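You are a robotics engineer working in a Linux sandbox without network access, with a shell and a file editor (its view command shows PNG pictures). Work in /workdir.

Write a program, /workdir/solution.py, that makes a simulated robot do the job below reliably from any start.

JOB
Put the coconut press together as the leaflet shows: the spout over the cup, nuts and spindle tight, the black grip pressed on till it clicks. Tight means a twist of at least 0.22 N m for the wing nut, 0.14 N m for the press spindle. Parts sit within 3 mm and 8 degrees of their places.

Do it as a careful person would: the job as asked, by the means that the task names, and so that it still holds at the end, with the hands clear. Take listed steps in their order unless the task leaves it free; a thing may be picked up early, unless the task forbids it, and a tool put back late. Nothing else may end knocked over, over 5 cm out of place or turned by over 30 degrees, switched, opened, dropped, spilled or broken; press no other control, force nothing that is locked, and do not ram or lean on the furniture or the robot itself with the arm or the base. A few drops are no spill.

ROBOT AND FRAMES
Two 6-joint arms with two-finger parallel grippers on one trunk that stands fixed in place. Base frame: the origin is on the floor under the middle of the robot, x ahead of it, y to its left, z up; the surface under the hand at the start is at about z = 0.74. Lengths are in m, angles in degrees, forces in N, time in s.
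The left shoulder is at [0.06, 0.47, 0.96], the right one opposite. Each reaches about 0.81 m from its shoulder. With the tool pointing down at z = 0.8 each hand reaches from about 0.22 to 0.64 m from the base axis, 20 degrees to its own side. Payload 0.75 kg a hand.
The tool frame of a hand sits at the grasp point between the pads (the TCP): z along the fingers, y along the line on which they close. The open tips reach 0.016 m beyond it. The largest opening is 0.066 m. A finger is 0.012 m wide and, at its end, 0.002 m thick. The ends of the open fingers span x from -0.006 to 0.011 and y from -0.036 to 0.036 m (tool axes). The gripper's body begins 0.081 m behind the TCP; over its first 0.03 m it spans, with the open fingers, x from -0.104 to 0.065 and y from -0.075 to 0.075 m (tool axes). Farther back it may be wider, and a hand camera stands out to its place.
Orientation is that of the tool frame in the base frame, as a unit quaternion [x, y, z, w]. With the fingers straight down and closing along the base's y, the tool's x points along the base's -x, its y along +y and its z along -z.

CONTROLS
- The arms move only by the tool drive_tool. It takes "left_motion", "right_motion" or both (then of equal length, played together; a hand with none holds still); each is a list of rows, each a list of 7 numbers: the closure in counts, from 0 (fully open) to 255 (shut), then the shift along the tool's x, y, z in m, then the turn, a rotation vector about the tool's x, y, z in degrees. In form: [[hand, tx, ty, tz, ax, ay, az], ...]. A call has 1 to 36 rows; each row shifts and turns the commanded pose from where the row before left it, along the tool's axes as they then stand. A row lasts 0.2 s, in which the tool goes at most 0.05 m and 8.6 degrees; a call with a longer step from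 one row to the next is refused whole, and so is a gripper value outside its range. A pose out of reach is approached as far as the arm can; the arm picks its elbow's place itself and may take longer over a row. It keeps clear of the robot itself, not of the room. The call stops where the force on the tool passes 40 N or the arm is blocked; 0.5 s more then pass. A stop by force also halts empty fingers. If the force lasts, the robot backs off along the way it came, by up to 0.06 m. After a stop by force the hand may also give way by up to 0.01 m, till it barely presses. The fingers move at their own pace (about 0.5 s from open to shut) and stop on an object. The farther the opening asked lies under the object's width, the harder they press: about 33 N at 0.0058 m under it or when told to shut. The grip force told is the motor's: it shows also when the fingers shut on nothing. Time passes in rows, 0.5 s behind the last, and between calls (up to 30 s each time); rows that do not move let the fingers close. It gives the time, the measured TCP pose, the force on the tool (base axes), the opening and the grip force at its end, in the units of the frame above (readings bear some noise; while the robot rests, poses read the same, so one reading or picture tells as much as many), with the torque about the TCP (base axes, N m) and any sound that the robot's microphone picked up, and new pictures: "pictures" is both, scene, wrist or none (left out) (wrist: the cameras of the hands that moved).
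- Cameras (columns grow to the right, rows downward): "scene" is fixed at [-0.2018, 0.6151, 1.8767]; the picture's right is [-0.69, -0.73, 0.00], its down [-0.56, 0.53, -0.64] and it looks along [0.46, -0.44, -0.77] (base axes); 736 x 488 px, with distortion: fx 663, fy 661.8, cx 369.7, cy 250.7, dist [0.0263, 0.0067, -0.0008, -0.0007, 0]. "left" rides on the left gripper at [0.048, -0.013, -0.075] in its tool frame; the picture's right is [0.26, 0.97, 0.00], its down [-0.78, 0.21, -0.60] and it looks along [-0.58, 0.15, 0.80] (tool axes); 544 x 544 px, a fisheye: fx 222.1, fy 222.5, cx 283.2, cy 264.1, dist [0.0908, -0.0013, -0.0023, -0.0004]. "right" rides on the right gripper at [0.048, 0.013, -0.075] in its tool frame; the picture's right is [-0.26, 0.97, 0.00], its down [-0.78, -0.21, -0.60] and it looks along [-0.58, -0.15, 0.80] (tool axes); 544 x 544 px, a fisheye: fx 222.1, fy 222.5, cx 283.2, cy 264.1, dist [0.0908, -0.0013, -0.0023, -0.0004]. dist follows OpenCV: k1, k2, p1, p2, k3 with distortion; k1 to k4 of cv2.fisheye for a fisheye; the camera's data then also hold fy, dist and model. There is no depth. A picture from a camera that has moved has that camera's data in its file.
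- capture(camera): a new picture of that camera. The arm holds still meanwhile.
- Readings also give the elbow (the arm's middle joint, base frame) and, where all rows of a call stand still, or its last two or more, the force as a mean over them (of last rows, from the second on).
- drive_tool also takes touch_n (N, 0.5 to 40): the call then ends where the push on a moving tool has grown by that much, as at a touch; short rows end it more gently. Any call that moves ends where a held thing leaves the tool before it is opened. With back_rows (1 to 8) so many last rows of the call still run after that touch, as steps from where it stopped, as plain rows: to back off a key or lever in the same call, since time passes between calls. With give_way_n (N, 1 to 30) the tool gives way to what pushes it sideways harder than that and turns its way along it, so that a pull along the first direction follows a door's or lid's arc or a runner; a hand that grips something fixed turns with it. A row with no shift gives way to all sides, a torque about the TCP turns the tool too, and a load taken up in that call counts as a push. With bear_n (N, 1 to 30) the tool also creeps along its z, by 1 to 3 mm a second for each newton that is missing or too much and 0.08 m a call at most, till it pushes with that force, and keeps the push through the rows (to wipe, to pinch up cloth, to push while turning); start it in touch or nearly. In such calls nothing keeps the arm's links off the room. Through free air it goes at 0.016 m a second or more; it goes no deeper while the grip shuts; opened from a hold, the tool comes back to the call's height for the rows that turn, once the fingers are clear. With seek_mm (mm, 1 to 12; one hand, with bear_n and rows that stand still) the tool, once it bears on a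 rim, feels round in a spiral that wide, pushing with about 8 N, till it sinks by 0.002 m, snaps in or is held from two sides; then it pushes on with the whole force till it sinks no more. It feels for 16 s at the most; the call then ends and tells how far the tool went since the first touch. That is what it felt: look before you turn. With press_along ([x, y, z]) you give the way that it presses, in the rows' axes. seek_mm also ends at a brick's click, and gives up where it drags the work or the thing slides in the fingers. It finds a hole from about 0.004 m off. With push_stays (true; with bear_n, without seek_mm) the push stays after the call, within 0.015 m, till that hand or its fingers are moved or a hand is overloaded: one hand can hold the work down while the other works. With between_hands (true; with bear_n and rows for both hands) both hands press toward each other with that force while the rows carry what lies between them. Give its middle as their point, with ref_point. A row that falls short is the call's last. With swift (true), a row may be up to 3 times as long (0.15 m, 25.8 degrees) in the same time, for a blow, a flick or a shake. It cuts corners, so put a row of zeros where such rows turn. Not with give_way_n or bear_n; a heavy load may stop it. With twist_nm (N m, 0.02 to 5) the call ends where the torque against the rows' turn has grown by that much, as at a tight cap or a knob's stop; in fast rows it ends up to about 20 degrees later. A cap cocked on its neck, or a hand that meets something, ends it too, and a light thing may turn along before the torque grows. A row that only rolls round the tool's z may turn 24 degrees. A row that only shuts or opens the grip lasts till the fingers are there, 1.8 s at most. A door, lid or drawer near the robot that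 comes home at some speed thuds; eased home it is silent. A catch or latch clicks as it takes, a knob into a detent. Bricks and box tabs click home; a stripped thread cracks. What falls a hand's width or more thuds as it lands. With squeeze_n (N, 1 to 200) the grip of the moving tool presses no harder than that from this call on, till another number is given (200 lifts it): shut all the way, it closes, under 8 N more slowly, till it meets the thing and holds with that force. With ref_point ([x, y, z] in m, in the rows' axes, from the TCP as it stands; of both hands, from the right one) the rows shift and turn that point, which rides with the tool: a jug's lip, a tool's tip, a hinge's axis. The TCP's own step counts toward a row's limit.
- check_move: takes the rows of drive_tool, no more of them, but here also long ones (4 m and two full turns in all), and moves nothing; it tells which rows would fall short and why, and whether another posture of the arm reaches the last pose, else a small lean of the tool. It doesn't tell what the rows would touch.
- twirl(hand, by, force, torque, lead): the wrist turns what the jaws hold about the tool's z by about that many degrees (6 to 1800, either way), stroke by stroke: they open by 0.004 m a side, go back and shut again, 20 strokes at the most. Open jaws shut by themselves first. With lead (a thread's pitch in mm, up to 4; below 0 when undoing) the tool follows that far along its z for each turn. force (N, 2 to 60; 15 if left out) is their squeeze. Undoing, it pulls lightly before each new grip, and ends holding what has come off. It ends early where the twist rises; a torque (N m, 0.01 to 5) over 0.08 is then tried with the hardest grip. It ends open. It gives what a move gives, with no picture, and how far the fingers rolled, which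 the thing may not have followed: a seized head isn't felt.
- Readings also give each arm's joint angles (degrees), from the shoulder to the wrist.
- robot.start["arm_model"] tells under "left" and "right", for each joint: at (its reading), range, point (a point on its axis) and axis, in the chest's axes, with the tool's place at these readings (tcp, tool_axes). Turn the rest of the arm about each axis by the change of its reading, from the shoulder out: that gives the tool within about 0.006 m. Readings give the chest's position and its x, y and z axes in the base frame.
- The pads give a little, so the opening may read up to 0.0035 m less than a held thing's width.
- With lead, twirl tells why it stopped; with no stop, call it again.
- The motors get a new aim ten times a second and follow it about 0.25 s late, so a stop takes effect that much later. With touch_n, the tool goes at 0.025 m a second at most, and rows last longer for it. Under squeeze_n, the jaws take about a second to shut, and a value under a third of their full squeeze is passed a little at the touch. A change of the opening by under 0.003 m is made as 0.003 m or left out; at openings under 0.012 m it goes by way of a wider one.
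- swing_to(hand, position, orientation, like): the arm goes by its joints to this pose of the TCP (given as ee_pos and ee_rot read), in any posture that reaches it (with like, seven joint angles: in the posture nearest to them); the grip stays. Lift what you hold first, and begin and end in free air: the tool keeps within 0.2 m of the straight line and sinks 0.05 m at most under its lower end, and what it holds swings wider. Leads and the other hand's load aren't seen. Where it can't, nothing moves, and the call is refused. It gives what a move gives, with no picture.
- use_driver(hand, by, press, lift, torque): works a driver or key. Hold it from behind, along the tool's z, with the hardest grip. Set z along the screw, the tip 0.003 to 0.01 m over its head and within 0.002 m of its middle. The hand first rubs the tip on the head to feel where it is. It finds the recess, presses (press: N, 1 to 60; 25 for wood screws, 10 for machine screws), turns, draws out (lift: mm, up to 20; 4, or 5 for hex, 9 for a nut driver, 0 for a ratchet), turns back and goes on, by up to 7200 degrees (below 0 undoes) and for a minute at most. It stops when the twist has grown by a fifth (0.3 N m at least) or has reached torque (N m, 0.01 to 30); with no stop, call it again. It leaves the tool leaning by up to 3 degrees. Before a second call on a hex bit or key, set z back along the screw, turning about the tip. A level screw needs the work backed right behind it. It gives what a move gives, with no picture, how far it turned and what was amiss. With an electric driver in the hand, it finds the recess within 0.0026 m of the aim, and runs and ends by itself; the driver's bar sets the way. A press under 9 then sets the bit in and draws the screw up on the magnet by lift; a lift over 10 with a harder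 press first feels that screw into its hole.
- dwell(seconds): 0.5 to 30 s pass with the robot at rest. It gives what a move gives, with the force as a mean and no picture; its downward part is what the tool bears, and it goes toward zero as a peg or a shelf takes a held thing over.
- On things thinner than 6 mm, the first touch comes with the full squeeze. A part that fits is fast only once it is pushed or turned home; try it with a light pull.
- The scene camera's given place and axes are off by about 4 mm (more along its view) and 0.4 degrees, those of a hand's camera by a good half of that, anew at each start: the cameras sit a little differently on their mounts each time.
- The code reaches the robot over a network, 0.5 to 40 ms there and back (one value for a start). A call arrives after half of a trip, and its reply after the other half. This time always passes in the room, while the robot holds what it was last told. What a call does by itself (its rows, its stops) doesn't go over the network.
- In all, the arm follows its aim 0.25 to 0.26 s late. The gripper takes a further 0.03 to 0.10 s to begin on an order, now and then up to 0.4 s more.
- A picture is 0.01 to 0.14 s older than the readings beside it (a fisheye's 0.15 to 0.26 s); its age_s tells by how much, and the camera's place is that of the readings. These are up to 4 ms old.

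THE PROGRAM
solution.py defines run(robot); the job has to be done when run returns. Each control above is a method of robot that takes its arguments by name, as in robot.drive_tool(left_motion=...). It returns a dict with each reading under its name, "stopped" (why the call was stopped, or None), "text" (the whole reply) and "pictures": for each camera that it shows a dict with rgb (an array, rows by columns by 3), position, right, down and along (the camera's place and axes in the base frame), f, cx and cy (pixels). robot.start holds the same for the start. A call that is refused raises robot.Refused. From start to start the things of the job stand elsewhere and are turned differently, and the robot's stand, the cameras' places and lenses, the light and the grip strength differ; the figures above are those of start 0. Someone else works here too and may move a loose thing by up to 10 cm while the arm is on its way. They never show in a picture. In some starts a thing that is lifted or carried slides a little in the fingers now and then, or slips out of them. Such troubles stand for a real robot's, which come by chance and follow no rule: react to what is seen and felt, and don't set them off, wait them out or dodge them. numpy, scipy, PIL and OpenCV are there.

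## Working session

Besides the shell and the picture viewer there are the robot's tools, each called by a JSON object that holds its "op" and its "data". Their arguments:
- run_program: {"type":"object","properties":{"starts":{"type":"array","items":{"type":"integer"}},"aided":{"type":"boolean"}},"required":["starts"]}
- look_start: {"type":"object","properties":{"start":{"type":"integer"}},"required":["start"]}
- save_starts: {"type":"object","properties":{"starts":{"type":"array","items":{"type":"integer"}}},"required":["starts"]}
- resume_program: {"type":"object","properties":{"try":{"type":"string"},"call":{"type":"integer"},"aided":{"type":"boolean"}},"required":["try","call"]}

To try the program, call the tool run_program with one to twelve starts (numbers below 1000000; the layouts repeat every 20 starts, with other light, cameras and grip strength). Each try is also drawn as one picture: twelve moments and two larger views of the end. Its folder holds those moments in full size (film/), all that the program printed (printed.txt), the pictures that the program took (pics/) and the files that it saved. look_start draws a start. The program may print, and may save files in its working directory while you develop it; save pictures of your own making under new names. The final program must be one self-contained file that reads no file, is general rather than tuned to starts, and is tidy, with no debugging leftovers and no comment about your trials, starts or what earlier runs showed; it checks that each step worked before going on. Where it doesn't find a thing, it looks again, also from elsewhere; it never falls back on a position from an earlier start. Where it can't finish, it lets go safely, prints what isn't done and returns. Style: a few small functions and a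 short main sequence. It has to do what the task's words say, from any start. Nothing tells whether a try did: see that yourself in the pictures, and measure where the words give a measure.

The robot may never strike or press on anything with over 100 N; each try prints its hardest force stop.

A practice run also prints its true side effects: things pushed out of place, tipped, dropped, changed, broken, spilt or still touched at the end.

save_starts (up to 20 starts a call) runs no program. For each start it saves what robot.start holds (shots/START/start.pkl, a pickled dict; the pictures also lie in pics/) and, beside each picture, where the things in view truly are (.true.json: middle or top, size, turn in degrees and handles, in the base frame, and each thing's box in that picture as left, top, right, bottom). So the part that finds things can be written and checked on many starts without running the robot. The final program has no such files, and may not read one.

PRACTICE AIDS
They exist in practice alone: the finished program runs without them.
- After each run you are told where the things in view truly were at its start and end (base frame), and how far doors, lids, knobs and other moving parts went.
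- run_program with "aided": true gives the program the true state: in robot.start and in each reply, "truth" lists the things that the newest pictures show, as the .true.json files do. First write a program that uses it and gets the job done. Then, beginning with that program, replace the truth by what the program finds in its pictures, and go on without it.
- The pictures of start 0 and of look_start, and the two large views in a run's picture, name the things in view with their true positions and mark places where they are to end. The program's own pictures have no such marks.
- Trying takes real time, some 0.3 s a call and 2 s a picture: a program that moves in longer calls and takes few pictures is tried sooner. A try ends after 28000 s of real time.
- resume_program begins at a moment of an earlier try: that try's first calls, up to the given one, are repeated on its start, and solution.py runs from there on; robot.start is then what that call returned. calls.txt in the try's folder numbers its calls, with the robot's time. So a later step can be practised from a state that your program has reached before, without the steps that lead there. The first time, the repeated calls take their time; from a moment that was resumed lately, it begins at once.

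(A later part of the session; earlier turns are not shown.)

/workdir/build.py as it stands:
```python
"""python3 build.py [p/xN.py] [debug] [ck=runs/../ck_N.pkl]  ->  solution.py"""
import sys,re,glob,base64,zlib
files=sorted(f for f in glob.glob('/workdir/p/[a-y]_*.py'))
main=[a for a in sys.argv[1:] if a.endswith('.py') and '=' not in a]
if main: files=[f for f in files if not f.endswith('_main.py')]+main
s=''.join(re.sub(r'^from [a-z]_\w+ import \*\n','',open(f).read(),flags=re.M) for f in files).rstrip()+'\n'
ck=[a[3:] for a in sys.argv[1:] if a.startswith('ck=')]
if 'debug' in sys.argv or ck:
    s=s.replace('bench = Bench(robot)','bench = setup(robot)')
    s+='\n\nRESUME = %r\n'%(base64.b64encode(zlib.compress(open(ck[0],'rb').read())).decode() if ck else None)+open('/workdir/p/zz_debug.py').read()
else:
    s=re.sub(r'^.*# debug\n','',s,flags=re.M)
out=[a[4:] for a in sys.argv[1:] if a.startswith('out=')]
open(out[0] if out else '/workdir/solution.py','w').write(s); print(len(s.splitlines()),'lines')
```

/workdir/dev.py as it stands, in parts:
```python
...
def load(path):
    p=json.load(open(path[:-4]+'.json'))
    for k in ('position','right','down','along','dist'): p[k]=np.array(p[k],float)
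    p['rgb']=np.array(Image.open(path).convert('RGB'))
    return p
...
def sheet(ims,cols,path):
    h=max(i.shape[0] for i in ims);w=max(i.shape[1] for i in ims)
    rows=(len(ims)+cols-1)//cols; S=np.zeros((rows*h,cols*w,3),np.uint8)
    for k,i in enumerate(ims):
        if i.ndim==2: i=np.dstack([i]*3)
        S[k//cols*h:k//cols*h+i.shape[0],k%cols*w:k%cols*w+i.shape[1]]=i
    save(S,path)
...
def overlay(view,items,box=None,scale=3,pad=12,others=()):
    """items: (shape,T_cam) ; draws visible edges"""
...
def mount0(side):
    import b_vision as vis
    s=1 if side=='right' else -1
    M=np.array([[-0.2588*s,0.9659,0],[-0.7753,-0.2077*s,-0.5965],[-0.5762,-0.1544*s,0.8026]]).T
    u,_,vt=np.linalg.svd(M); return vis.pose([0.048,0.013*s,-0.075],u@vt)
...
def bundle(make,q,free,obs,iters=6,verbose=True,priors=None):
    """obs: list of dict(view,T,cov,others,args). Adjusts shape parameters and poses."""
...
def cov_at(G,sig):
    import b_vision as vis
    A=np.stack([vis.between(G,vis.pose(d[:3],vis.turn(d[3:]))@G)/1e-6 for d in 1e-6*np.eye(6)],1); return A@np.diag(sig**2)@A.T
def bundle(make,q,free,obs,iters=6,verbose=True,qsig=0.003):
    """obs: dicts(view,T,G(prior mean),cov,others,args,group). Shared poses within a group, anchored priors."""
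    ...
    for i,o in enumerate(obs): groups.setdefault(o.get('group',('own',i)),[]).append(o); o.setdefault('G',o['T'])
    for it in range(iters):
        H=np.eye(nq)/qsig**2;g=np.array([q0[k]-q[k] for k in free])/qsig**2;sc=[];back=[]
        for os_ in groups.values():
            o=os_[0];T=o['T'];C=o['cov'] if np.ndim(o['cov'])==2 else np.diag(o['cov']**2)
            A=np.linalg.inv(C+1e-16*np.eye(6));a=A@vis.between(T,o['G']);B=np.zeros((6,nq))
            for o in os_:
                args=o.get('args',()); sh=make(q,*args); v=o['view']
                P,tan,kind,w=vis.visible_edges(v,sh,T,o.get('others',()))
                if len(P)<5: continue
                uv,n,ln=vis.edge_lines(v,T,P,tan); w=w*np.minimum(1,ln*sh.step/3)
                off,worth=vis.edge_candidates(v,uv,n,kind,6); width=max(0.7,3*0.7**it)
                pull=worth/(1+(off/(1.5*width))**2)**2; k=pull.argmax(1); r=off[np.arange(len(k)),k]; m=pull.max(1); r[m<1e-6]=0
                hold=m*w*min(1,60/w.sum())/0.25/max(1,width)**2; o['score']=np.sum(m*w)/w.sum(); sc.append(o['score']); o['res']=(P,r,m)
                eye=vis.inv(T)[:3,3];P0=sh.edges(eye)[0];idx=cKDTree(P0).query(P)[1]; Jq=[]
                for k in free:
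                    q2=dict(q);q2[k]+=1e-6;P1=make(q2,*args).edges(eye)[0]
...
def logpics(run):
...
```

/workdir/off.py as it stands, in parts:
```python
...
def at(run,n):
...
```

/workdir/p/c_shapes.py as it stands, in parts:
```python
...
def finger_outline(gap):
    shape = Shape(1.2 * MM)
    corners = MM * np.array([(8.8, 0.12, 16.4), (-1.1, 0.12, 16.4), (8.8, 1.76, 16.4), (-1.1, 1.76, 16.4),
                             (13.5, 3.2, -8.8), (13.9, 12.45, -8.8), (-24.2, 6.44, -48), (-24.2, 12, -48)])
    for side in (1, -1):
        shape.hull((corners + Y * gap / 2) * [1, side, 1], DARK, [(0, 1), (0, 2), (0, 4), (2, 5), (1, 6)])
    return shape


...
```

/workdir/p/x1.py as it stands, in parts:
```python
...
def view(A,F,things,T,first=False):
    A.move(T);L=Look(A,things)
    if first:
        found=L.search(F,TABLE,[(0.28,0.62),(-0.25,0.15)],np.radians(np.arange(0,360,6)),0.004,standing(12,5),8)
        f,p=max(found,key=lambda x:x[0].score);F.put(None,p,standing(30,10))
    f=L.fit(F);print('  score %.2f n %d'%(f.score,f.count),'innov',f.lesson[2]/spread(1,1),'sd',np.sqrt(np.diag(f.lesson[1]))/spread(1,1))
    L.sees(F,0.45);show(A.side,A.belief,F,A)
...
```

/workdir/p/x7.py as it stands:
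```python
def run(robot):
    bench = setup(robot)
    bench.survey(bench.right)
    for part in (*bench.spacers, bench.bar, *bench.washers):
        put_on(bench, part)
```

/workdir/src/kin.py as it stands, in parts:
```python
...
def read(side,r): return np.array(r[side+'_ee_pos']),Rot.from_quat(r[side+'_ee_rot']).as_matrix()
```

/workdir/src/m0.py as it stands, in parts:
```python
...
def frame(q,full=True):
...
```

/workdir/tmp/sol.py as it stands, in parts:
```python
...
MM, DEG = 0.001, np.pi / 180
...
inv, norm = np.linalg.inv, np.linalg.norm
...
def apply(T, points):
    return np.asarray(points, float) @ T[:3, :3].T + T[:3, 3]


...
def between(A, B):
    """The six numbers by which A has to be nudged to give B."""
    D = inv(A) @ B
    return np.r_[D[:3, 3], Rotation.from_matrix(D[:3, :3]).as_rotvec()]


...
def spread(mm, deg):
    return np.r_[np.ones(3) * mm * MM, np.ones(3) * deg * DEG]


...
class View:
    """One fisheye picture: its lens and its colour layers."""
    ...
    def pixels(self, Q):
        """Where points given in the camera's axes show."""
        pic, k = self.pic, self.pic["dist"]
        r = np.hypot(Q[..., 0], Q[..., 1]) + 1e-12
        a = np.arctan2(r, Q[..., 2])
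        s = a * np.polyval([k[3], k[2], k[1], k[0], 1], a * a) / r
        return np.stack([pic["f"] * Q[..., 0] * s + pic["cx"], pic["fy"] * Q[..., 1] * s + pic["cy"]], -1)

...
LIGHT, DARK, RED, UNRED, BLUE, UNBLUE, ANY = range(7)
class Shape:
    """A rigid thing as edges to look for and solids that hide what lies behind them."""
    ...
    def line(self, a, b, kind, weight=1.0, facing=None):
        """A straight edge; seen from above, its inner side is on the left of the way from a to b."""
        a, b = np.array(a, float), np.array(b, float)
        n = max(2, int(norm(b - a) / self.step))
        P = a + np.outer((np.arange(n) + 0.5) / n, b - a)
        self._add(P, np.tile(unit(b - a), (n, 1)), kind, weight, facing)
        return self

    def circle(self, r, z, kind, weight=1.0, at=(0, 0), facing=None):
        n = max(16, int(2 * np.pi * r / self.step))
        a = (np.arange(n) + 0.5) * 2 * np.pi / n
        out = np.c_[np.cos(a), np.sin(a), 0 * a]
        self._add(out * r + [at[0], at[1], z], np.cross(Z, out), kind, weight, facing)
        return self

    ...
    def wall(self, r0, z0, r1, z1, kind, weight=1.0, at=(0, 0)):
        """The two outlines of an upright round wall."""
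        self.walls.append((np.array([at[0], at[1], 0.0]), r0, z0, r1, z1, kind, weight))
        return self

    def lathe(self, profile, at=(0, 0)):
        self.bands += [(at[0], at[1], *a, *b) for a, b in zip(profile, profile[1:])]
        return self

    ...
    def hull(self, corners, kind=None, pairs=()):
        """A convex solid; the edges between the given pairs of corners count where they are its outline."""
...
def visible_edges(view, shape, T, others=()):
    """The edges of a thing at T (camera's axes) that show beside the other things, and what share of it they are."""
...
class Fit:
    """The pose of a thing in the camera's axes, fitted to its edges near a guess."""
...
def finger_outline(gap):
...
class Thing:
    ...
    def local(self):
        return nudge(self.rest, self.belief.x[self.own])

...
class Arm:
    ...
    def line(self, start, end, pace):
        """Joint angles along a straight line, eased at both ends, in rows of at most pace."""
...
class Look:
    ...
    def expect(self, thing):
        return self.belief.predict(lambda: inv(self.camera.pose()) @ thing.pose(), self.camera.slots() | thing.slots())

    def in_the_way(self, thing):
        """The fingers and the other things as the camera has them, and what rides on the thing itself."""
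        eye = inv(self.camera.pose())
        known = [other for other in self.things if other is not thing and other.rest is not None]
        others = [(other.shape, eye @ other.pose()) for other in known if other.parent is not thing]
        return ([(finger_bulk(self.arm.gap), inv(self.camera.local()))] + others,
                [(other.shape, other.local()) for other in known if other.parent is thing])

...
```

View /workdir/tmp/a.png

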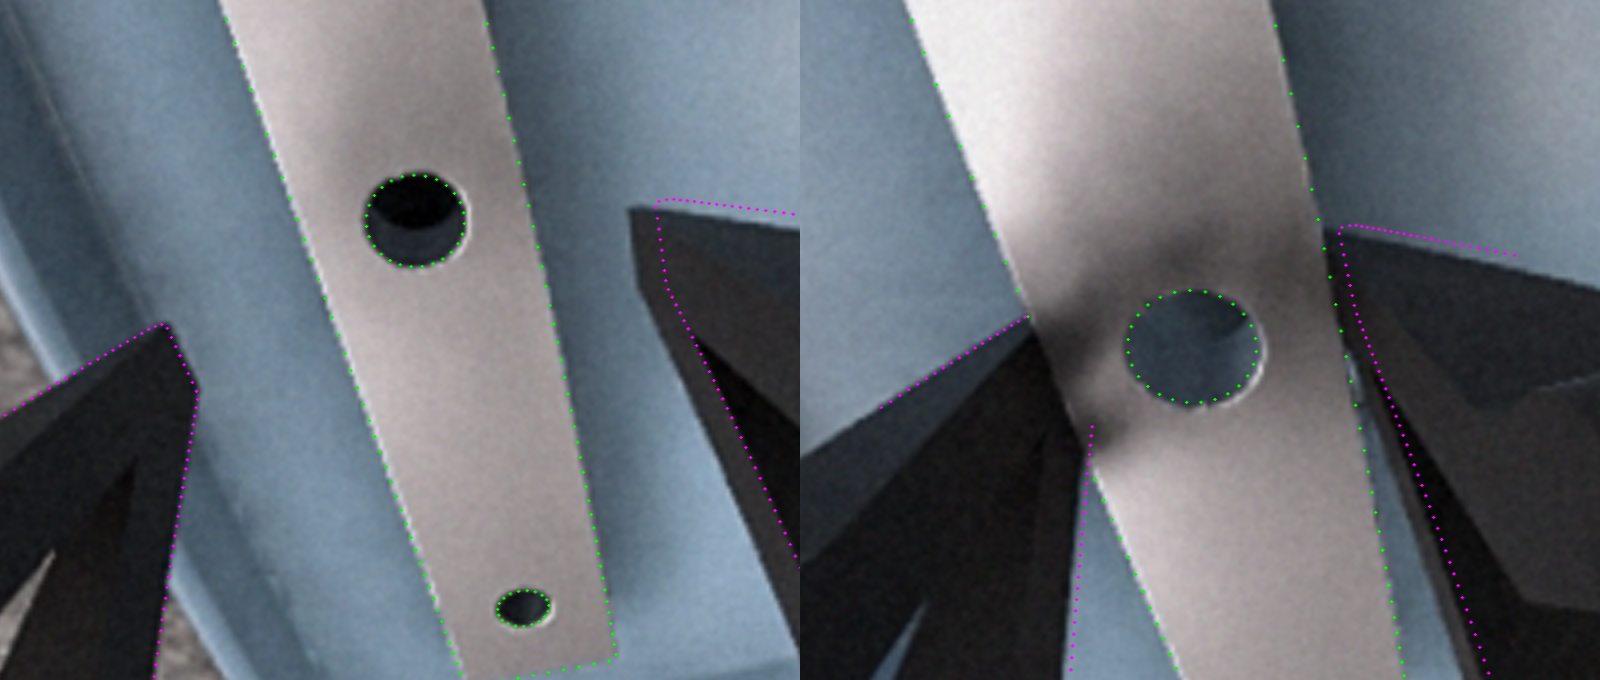

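```bash
cd /workdir; python3 - <<'EOF'
from off import *
ims=[]
for run in ('010_start12','010_start9','011_start12'):
    s,L,P=logpics(run)
    for n in list(P)[:14]:
        b,look=at(run,n); arm=look.arm
        G=inv(arm.camera.rest); cov=cov_at(G,spread(2.5,0.25))
        f=Fit(look.view,finger_outline(arm.gap),G,cov)
        print(run,n,arm.side,'gap %.1f'%(arm.gap*1e3),'%.2f'%f.score,inv(f.T)[:3,3]*1e3,between(G,f.T)[3:]/DEG,'belief',arm.camera.local()[:3,3]*1e3)
        if n in (6,) or (run[2]=='1' and n==132): ims.append(overlay(look.view,[(finger_outline(arm.gap),f.T)],box=(150,160,430,400),scale=2))
sheet(ims,3,'tmp/a.png')
EOF
```

```text
010_start12 4 left gap 65.9 0.89 [ 49.14 -11.33 -77.2 ] [0.04 0.04 0.15] belief [ 47.53 -12.52 -75.7 ]
010_start12 6 right gap 65.9 0.75 [ 45.36  11.36 -70.13] [-0.29 -0.21 -0.24] belief [ 48.97  13.   -74.82]
010_start12 8 right gap 65.9 0.91 [ 48.31  13.57 -76.53] [-0.17 -0.19  0.1 ] belief [ 45.33  11.42 -70.18]
010_start12 11 right gap 44.9 0.77 [ 45.6   11.23 -69.95] [-0.15 -0.31  0.26] belief [ 45.33  11.42 -70.18]
010_start12 22 right gap 10.7 0.57 [ 47.01  12.99 -73.2 ] [-0.09 -0.12  0.08] belief [ 45.33  11.38 -70.21]
010_start12 25 right gap 44.7 0.75 [ 45.56  11.45 -70.21] [-0.2  -0.29  0.13] belief [ 45.37  11.36 -70.2 ]
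010_start12 28 right gap 44.7 0.77 [ 45.59  11.23 -69.83] [-0.17 -0.29  0.28] belief [ 45.33  11.38 -70.25]
010_start12 38 right gap 10.3 0.69 [ 47.91  13.37 -75.08] [-0.06 -0.05  0.02] belief [ 45.33  11.38 -70.25]
010_start12 41 right gap 45.4 0.75 [ 48.51  13.71 -77.28] [-0.15 -0.2   0.03] belief [ 45.29  11.34 -70.35]
010_start12 44 right gap 45.4 0.73 [ 45.83  11.28 -70.3 ] [-0.14 -0.26  0.26] belief [ 45.28  11.35 -70.36]
010_start12 54 right gap 7.8 0.41 [ 47.61  13.45 -74.55] [-0.09 -0.09  0.04] belief [ 45.28  11.3  -70.38]
010_start12 57 right gap 45.8 0.68 [ 45.23  11.9  -75.31] [-0.18 -0.08 -0.1 ] belief [ 45.28  11.3  -70.38]
010_start12 60 right gap 45.8 0.77 [ 45.72  11.38 -70.22] [-0.17 -0.26  0.18] belief [ 45.28  11.3  -70.38]
010_start12 63 right gap 45.8 0.74 [ 48.47  13.69 -77.  ] [-0.17 -0.17  0.04] belief [ 45.34  11.69 -70.45]
010_start9 4 left gap 65.9 0.90 [ 45.34 -12.   -71.28] [ 0.25 -0.29  0.02] belief [ 47.2  -12.23 -75.3 ]
010_start9 6 right gap 65.9 0.75 [ 48.73   9.26 -70.65] [-0.21 -0.18  0.16] belief [ 48.59  13.69 -75.08]
010_start9 8 right gap 65.9 0.87 [ 51.73  12.16 -77.42] [-0.21 -0.08  0.03] belief [ 48.73   9.29 -70.66]
010_start9 11 right gap 45.1 0.76 [ 48.85  10.16 -71.45] [-0.22 -0.24  0.02] belief [ 48.73   9.29 -70.66]
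010_start9 27 right gap 10.0 0.65 [ 48.16  10.88 -69.61] [ 0.16 -0.17 -0.07] belief [ 48.73   9.27 -70.68]
010_start9 30 right gap 45.1 0.76 [ 48.78   9.81 -70.75] [-0.17 -0.2   0.21] belief [ 48.71   9.28 -70.69]
010_start9 33 right gap 45.1 0.85 [ 51.72  12.22 -77.7 ] [-0.23 -0.14 -0.01] belief [ 48.71   9.28 -70.69]
010_start9 46 right gap 10.3 0.65 [ 50.01  11.4  -73.28] [-0.03 -0.08 -0.01] belief [ 48.7    9.27 -70.82]
010_start9 49 right gap 45.1 0.72 [ 48.7   10.09 -70.87] [-0.22 -0.19  0.02] belief [ 48.64   9.26 -70.87]
010_start9 52 right gap 45.1 0.75 [ 48.7    9.72 -70.42] [-0.16 -0.22  0.27] belief [ 48.64   9.29 -70.87]
010_start9 62 right gap 10.5 0.65 [ 49.66  11.24 -72.8 ] [ 0.18 -0.13 -0.08] belief [ 48.6    9.44 -70.88]
010_start9 65 right gap 45.4 0.74 [ 48.89   9.81 -71.07] [-0.16 -0.21  0.21] belief [ 48.59   9.48 -70.9 ]
010_start9 68 right gap 45.4 0.74 [ 48.85  10.04 -71.05] [-0.21 -0.2   0.08] belief [ 48.59   9.48 -70.9 ]
010_start9 79 right gap 10.3 0.67 [ 49.84  11.33 -73.04] [ 0.   -0.12 -0.01] belief [ 48.6    9.5  -70.96]
011_start12 132 left gap 65.9 0.78 [ 49.19 -11.33 -77.14] [0.05 0.08 0.12] belief [ 47.53 -12.52 -75.7 ]
011_start12 134 left gap 65.9 0.88 [ 49.22 -11.42 -77.08] [0.1  0.11 0.17] belief [ 49.15 -11.32 -77.15]
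011_start12 138 left gap 65.9 0.77 [ 49.21 -11.4  -77.06] [0.11 0.12 0.12] belief [ 49.15 -11.32 -77.15]
011_start12 140 left gap 65.9 0.82 [ 49.13 -11.38 -77.36] [0.06 0.03 0.14] belief [ 49.16 -11.29 -77.16]
011_start12 149 left gap 48.1 0.67 [ 49.26 -11.45 -77.78] [ 0.04 -0.    0.18] belief [ 49.15 -11.27 -77.18]
011_start12 153 left gap 48.1 0.46 [ 42.53 -13.03 -76.3 ] [0.07 0.12 0.03] belief [ 49.14 -11.27 -77.19]
011_start12 155 left gap 48.1 0.70 [ 49.44 -11.4  -77.73] [0.04 0.11 0.17] belief [ 49.15 -11.24 -77.19]
011_start12 163 left gap 48.1 0.71 [ 49.41 -11.36 -77.68] [0.02 0.11 0.17] belief [ 49.21 -11.32 -77.12]
011_start12 172 left gap 48.1 0.73 [ 49.4  -11.47 -77.69] [0.07 0.11 0.21] belief [ 49.23 -11.3  -77.1 ]
011_start12 175 left gap 60.9 0.90 [ 49.21 -11.33 -77.22] [0.03 0.11 0.17] belief [ 49.23 -11.3  -77.1 ]
011_start12 180 left gap 65.9 0.65 [ 49.3  -11.05 -77.3 ] [-0.04  0.07  0.01] belief [ 49.23 -11.29 -77.11]
011_start12 182 left gap 65.9 0.55 [ 49.28 -11.08 -77.12] [ 0.01  0.07 -0.  ] belief [ 49.23 -11.29 -77.11]
011_start12 188 left gap 52.7 0.54 [ 49.32 -11.03 -77.38] [-0.01  0.01 -0.05] belief [ 49.22 -11.29 -77.12]
011_start12 191 left gap 52.7 0.55 [ 42.54 -13.05 -76.23] [-0.04  0.03 -0.  ] belief [ 49.23 -11.29 -77.12]
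```

View /workdir/tmp/a.png

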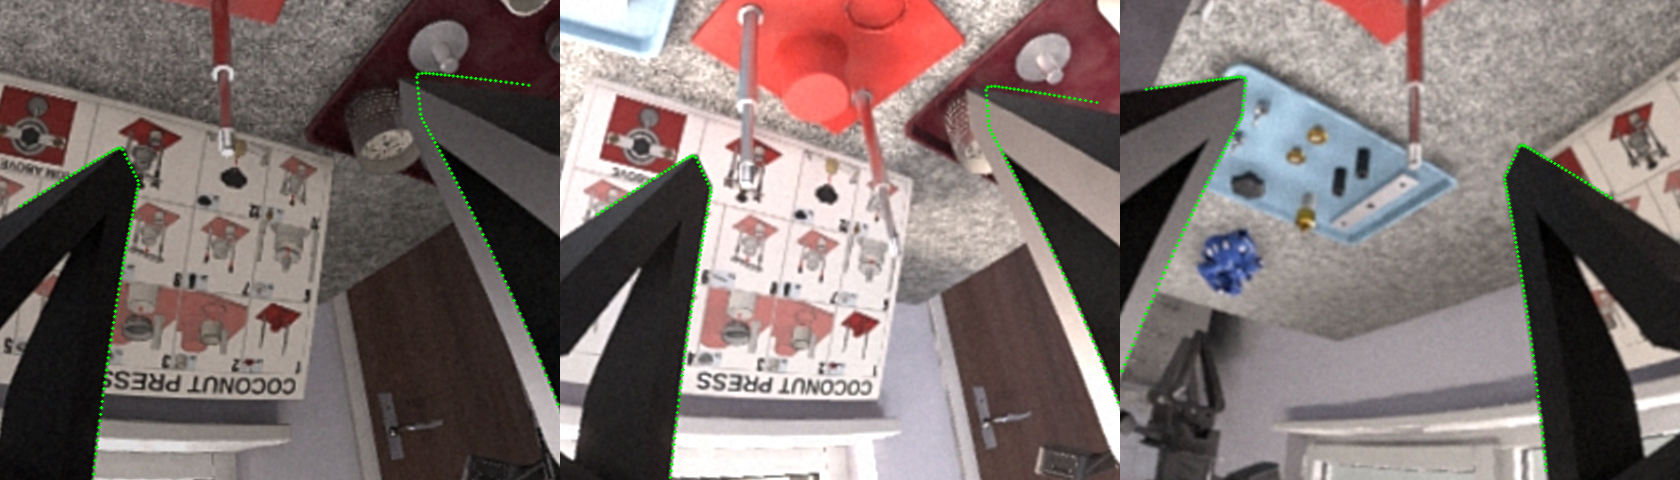

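```bash
cd /workdir; python3 - <<'EOF'
from off import *
ims=[]
for run,n,m in (('010_start12',6,8),('010_start9',6,8),('011_start12',132,134)):
    b,look=at(run,m); arm=look.arm; G=inv(arm.camera.rest)
    T=Fit(look.view,finger_outline(arm.gap),G,cov_at(G,spread(2.5,0.25))).T
    b,look=at(run,n)
    for side in (1,-1):
        x,z=np.meshgrid(np.arange(-35,30,.125),np.arange(22,-58,-.125))
        y=side*(65.9/2+.12+(16.4-z)*.098)
        uv=look.view.pixels(apply(T,np.stack([x,y,z],-1)*1e-3)).astype(np.float32)
        im=cv2.remap(look.view.pic['rgb'],uv[...,0],uv[...,1],cv2.INTER_CUBIC); im=(255*(im/255.)**.6).astype(np.uint8)
        for a in range(-30,30,10):
            for c in range(20,-58,-10): cv2.circle(im,(int((a+35)*8),int((22-c)*8)),2,(255,255,0),-1)
        for a in range(-30,30,10): cv2.putText(im,str(a),(int((a+35)*8),12),0,.4,(255,255,0),1)
        for c in range(20,-58,-10): cv2.putText(im,str(c),(0,int((22-c)*8)),0,.4,(255,255,0),1)
        ims.append(im)
sheet([ims[0],ims[2],ims[5],ims[1],ims[3],ims[4]],3,'tmp/a.png')
EOF
```

```text
(no output)
```

View /workdir/tmp/a.png

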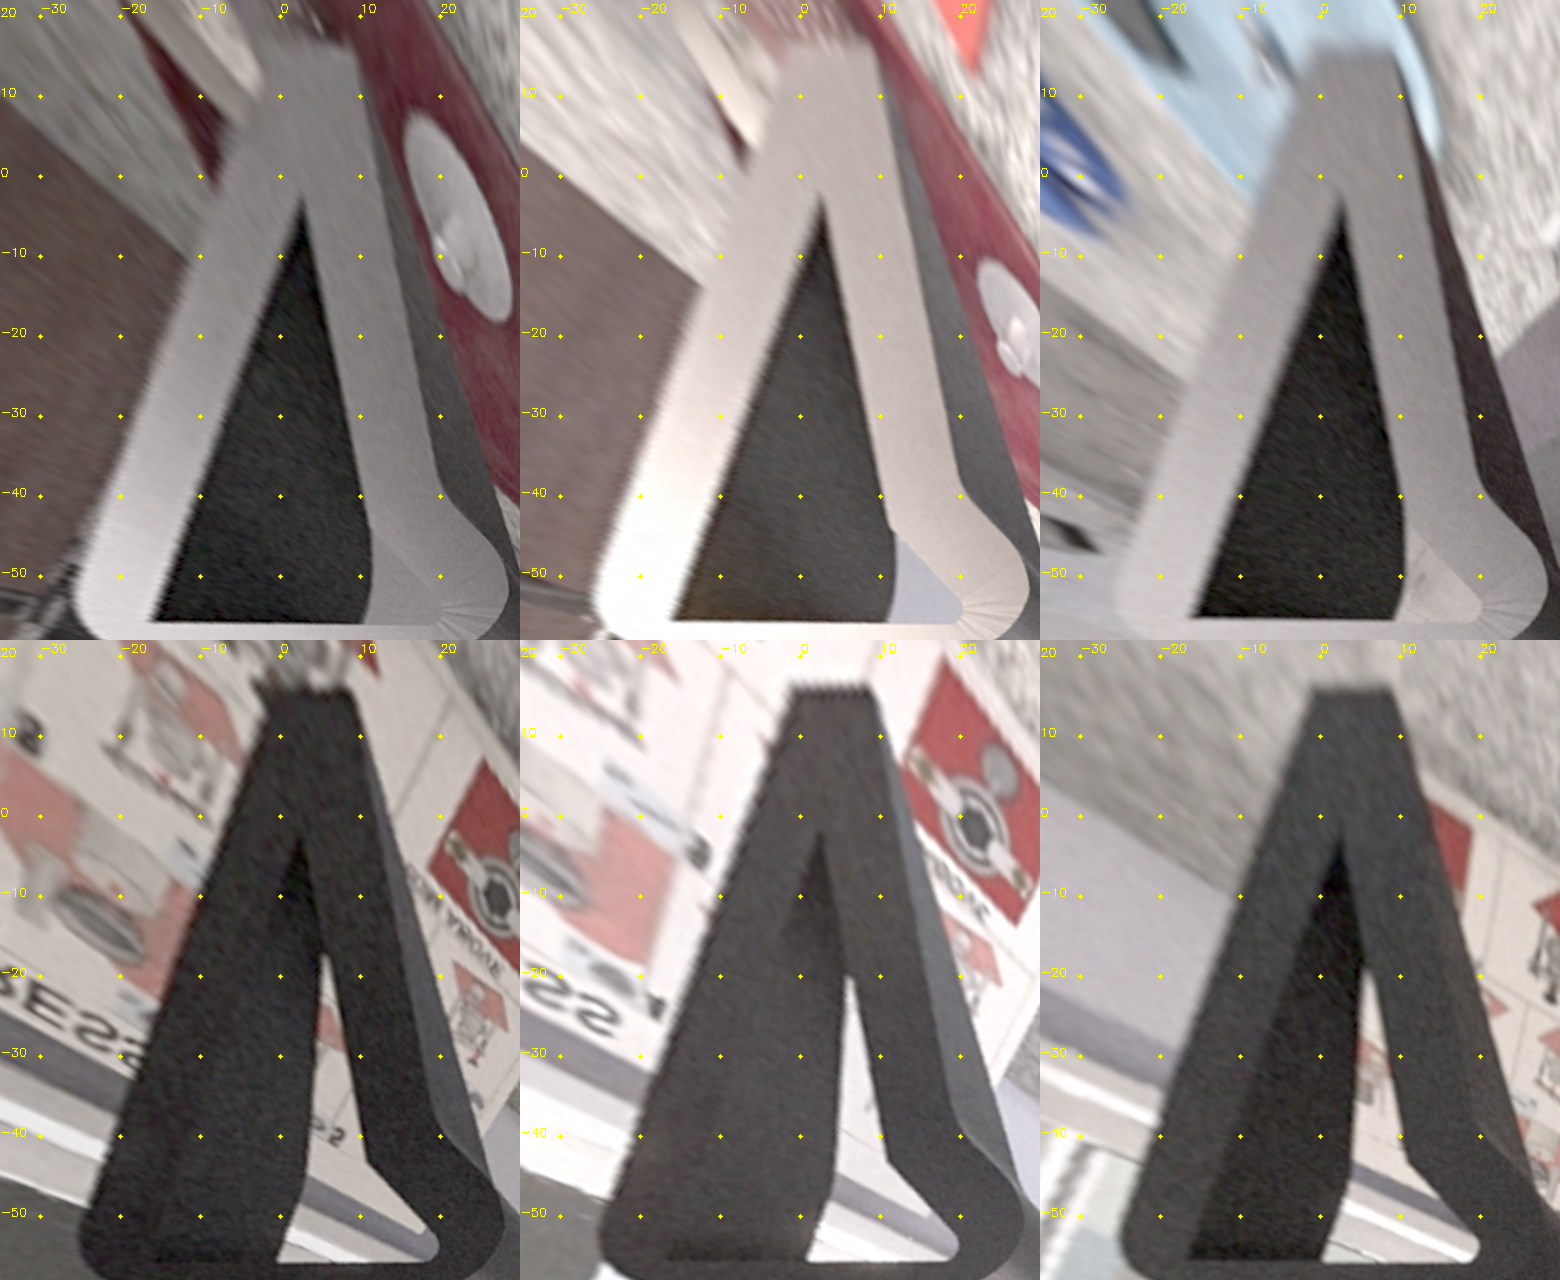

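```bash
cd /workdir; python3 - <<'EOF'
p='/workdir/p/c_shapes.py'; s=open(p).read()
s=s.replace('''    for side in (1, -1):
        shape.hull((corners + Y * gap / 2) * [1, side, 1], DARK, [(0, 1), (0, 2), (0, 4), (2, 5), (1, 6)])
''','''    window = MM * np.array([(2.5, 2.0, -3), (-13.3, 6.4, -48), (10.6, 5.8, -42)])
    for side in (1, -1):
        shape.hull((corners + Y * gap / 2) * [1, side, 1], ANY, [(0, 1), (0, 2), (0, 4), (2, 5), (1, 6)])
        apex, *feet = (window + Y * gap / 2) * [1, side, 1]
        for foot in feet:
            shape.line(apex, foot, ANY, 0.6)
''')
open(p,'w').write(s)
EOF
python3 - <<'EOF'
from off import *
import glob
for run in ('010_start12','010_start9','011_start12'):
    s,L,P=logpics(run); out=[]
    for n in list(P)[:20]:
        b,look=at(run,n); arm=look.arm
        if arm.gap<.04: continue
        G=inv(arm.camera.rest); cov=cov_at(G,spread(2.5,0.25))
        f=Fit(look.view,finger_outline(arm.gap),G,cov)
        print(run,n,arm.side,'gap %.1f'%(arm.gap*1e3),'%.2f'%f.score,inv(f.T)[:3,3]*1e3,between(G,f.T)[3:]/DEG)
for k in range(20):
  o=[]
  for side in('left','right'):
    v=View(load(f'shots/{k}/pics/000_{side}.png'));G=inv(mount0(side));f=Fit(v,finger_outline(.0659),G,cov_at(G,spread(2.8,0.25)));o.append('%.2f %s'%(f.score,(inv(f.T)[:3,3]-mount0(side)[:3,3])*1e3))
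  print(k,*o)
EOF
```

```text
010_start12 4 left gap 65.9 0.77 [ 49.23 -11.26 -77.48] [0.02 0.05 0.11]
010_start12 6 right gap 65.9 0.76 [ 48.27  13.55 -76.88] [-0.1  -0.22  0.1 ]
010_start12 8 right gap 65.9 0.81 [ 48.33  13.4  -76.9 ] [-0.08 -0.21  0.15]
010_start12 11 right gap 44.9 0.77 [ 48.31  13.27 -77.12] [-0.   -0.29  0.23]
010_start12 25 right gap 44.7 0.68 [ 48.3   13.22 -77.02] [-0.01 -0.25  0.23]
010_start12 28 right gap 44.7 0.67 [ 48.2   13.35 -76.86] [-0.06 -0.28  0.17]
010_start12 41 right gap 45.4 0.77 [ 48.77  13.2  -77.71] [ 0.04 -0.11  0.27]
010_start12 44 right gap 45.4 0.66 [ 48.49  13.33 -77.4 ] [-0.03 -0.24  0.22]
010_start12 57 right gap 45.8 0.69 [ 48.59  13.28 -77.43] [-0.03 -0.13  0.23]
010_start12 60 right gap 45.8 0.77 [ 48.43  13.36 -77.21] [-0.04 -0.24  0.21]
010_start12 63 right gap 45.8 0.75 [ 48.56  13.29 -77.42] [-0.02 -0.19  0.21]
010_start12 75 right gap 45.4 0.74 [ 48.78  13.15 -77.84] [ 0.04 -0.12  0.33]
010_start12 78 right gap 45.4 0.63 [ 48.71  13.28 -77.55] [-0.03 -0.11  0.24]
010_start12 93 right gap 45.1 0.72 [ 48.61  13.18 -77.53] [ 0.04 -0.14  0.28]
010_start12 97 right gap 45.1 0.80 [ 48.64  13.2  -77.44] [ 0.03 -0.17  0.23]
010_start9 4 left gap 65.9 0.75 [ 45.39 -11.87 -71.77] [ 0.18 -0.32 -0.03]
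010_start9 6 right gap 65.9 0.76 [ 51.65  12.19 -77.89] [-0.17 -0.16  0.02]
010_start9 8 right gap 65.9 0.79 [ 51.71  12.01 -77.76] [-0.14 -0.13  0.08]
010_start9 11 right gap 45.1 0.70 [ 51.86  12.04 -78.23] [-0.12 -0.16  0.08]
010_start9 30 right gap 45.1 0.77 [ 51.74  11.89 -78.03] [-0.07 -0.2   0.15]
010_start9 33 right gap 45.1 0.81 [ 51.85  11.82 -78.18] [-0.06 -0.14  0.17]
010_start9 49 right gap 45.1 0.73 [ 51.74  11.79 -78.17] [-0.05 -0.19  0.17]
010_start9 52 right gap 45.1 0.76 [ 51.63  11.87 -77.83] [-0.11 -0.21  0.18]
010_start9 65 right gap 45.4 0.74 [ 51.99  11.81 -78.31] [-0.04 -0.12  0.18]
010_start9 68 right gap 45.4 0.65 [ 51.79  12.04 -78.08] [-0.1  -0.14  0.04]
010_start9 82 right gap 45.1 0.68 [ 51.6   11.91 -78.03] [-0.07 -0.26  0.1 ]
010_start9 85 right gap 45.1 0.70 [ 51.68  11.85 -77.97] [-0.07 -0.2   0.16]
010_start9 96 right gap 45.1 0.73 [ 51.79  11.9  -78.23] [-0.06 -0.23  0.15]
010_start9 100 right gap 45.1 0.85 [ 52.05  11.82 -78.38] [-0.05 -0.1   0.14]
011_start12 132 left gap 65.9 0.81 [ 49.26 -11.3  -77.46] [0.07 0.08 0.08]
011_start12 134 left gap 65.9 0.79 [ 49.24 -11.31 -77.5 ] [0.06 0.05 0.12]
011_start12 138 left gap 65.9 0.74 [ 49.16 -11.34 -77.45] [0.08 0.05 0.09]
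011_start12 140 left gap 65.9 0.75 [ 49.12 -11.39 -77.58] [0.06 0.   0.14]
011_start12 149 left gap 48.1 0.69 [ 49.32 -11.28 -78.01] [ 0.01 -0.01  0.07]
011_start12 153 left gap 48.1 0.54 [ 49.61 -11.26 -78.69] [-0.07  0.1   0.15]
011_start12 155 left gap 48.1 0.65 [ 49.59 -11.18 -78.2 ] [-0.02  0.11  0.04]
011_start12 163 left gap 48.1 0.65 [ 49.56 -11.16 -78.21] [-0.05  0.08  0.06]
011_start12 172 left gap 48.1 0.65 [ 49.57 -11.23 -78.24] [-0.01  0.1   0.08]
011_start12 175 left gap 60.9 0.75 [ 49.31 -11.23 -77.53] [-0.    0.11  0.12]
011_start12 180 left gap 65.9 0.64 [ 49.22 -11.37 -77.89] [0.03 0.04 0.19]
011_start12 182 left gap 65.9 0.65 [ 49.2  -11.41 -77.79] [0.04 0.07 0.2 ]
011_start12 188 left gap 52.7 0.60 [ 49.35 -11.14 -78.09] [-0.09  0.03  0.06]
011_start12 191 left gap 52.7 0.65 [ 49.54 -10.96 -78.28] [-0.04  0.06 -0.03]
011_start12 193 left gap 52.7 0.71 [ 49.51 -11.08 -78.01] [-0.04  0.08  0.07]
011_start12 201 left gap 52.7 0.72 [ 49.5  -11.1  -77.96] [-0.01  0.08  0.07]
011_start12 211 left gap 52.7 0.71 [ 49.52 -11.03 -77.92] [-0.07  0.12  0.04]
011_start12 214 left gap 65.7 0.76 [ 49.45 -11.05 -77.84] [-0.04  0.09  0.06]
0 0.73 [-1.72 -0.02 -0.08] 0.80 [ 0.22  0.35 -2.57]
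1 0.82 [-0.21 -0.33 -2.82] 0.81 [ 0.64  0.32 -2.11]
2 0.65 [-1.7  -0.03  0.81] 0.81 [ 2.36  1.12 -3.68]
3 0.77 [-0.96 -1.6   1.08] 0.78 [-2.6   0.57 -1.69]
4 0.68 [-2.78  0.93  5.87] 0.82 [ 1.87  2.47 -0.8 ]
5 0.78 [ 1.12 -0.94 -0.78] 0.82 [ 0.97  0.16 -0.43]
6 0.78 [-0.33 -2.12  4.12] 0.75 [-1.1  -1.    2.79]
7 0.79 [ 2.97 -0.04 -4.78] 0.82 [ 0.5  -1.22 -2.37]
8 0.75 [-2.65 -3.58 -1.9 ] 0.80 [ 0.35  0.05 -0.37]
9 0.75 [-2.52  1.2   3.06] 0.82 [ 3.8  -1.12 -2.9 ]
10 0.80 [ 3.44  1.87 -1.53] 0.76 [ 0.69 -1.91  2.03]
11 0.77 [-0.3  -1.1  -1.32] 0.82 [ 3.12 -0.93 -2.78]
12 0.76 [ 1.31  1.77 -2.81] 0.81 [ 0.35  0.42 -1.91]
13 0.73 [ 2.08 -0.78 -1.42] 0.81 [-1.3   0.3   0.01]
14 0.73 [-1.96 -0.54  1.94] 0.79 [ 3.44  0.12 -0.89]
15 0.71 [-2.72  2.15  2.96] 0.80 [-0.93 -0.85  1.79]
16 0.70 [-2.62  3.33  0.48] 0.78 [-0.56  0.68 -2.1 ]
17 0.79 [ 0.23  0.38 -2.09] 0.82 [-0.43  3.31  0.36]
18 0.80 [ 0.99  2.14 -4.51] 0.79 [ 0.37 -1.3   0.86]
19 0.79 [-0.67  0.06 -0.07] 0.76 [0.09 1.79 0.15]
```

```bash
cd /workdir; python3 - <<'EOF'
p='/workdir/dev.py'; s=open(p).read()
s=s.replace("P,tan,kind,w=vis.visible_edges(v,sh,T,o.get('others',()))","P,tan,kind,w,_=vis.visible_edges(v,sh,T,o.get('others',()))")
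open(p,'w').write(s)
EOF
cat > tmp/bf.py <<'EOF'
from off import *
def make(q):
    shape = Shape(0.003)
    corners = np.array([[-1, -1], [1, -1], [1, 1], [-1, 1], [-1, -1]]) * [q['a'], q['b']]
    for a, b in zip(corners, corners[1:]):
        shape.line([*a, q['h']], [*b, q['h']], RED, facing=-1).line([*a, q['h0']], [*b, q['h0']], RED, facing=1)
    shape.circle(q['pr'], q['pz'], LIGHT, at=(0, q['py'])).lathe([(0, q['pz']), (q['pr'], q['pz']), (q['pr'], 0)], (0, q['py']))
    shape.step = 0.0015
    for x in (-q['x'], q['x']):
        at = (x, q['y'])
        shape.circle(q['fr'], q['fz'], UNRED, at=at).circle(q['sr'], q['sz'], LIGHT, at=at).circle(q['tr'], q['tz'], LIGHT, at=at)
        shape.wall(q['r1'], 0.013, q['r1'], 0.1335, ANY, 0.5, at).wall(q['r2'], 0.1335, q['r2'], 0.202, ANY, 0.5, at)
        shape.lathe([(0, q['tz']), (q['tr'], q['tz']), (q['r2'], q['tz']-.002), (q['r2'], q['sz']), (q['r1'], q['sz']), (q['r1'], 0)], at)
    shape.circle(q['ri'], q['rz'], DARK, at=(0, q['ry']), facing=-1).circle(q['ro'], q['rz'], LIGHT, at=(0, q['ry']), facing=1)
    shape.step = 0.003
    return shape
q=dict(a=.1,b=.09,h=.009,h0=0.004,pr=.028,pz=.071,py=.03,x=.0753,y=.03,fr=.0116,fz=.013,sr=.007,sz=.1335,tr=.00315,tz=.204,r1=.007,r2=.004,ri=.026,ro=.028,rz=.0145,ry=-.054)
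obs=[];ims=[]
for run in ('010_start12','010_start9','011_start12','012_start12'):
    s,L,P=logpics(run)
    for n in P:
        b,look=at(run,n)
        if b.frame.rest is None or (look.arm.gap<.015 and run[2]=='0'): continue
        guess,slope,cov=look.expect(b.frame); o,r=look.in_the_way(b.frame)
        f=Fit(look.view,b.frame.shape,guess,cov+np.diag(spread(2,.5)**2),o,r)
        if f.score>.55 and f.shown>.3: obs.append(dict(view=look.view,T=f.T,cov=np.diag(spread(5,2)**2),others=o+[(sh,f.T@pl) for sh,pl in r],name=(run,n)))
print(len(obs))
q=bundle(make,q,[k for k in q if k not in('a','tz')],obs,8)
for o in obs[5::12][:6]: ims.append(overlay(o['view'],[(make(q),o['T'])],scale=600,others=o['others']))
sheet(ims,3,'tmp/a.png')
EOF
time python3 - < tmp/bf.py
```

```text
68
score 0.732 b=89.90~0.04 h=9.20~0.13 h0=6.28~0.34 pr=27.70~0.05 pz=72.25~0.16 py=30.07~0.08 x=75.15~0.05 y=30.00~0.04 fr=11.25~0.03 fz=15.52~0.18 sr=7.09~0.02 sz=134.71~0.09 tr=3.06~0.03 r1=6.87~0.02 r2=3.89~0.02 ri=26.80~0.06 ro=28.05~0.07 rz=16.81~0.22 ry=-53.09~0.08
real	0m32.203s
user	0m40.162s
sys	0m0.563s
```

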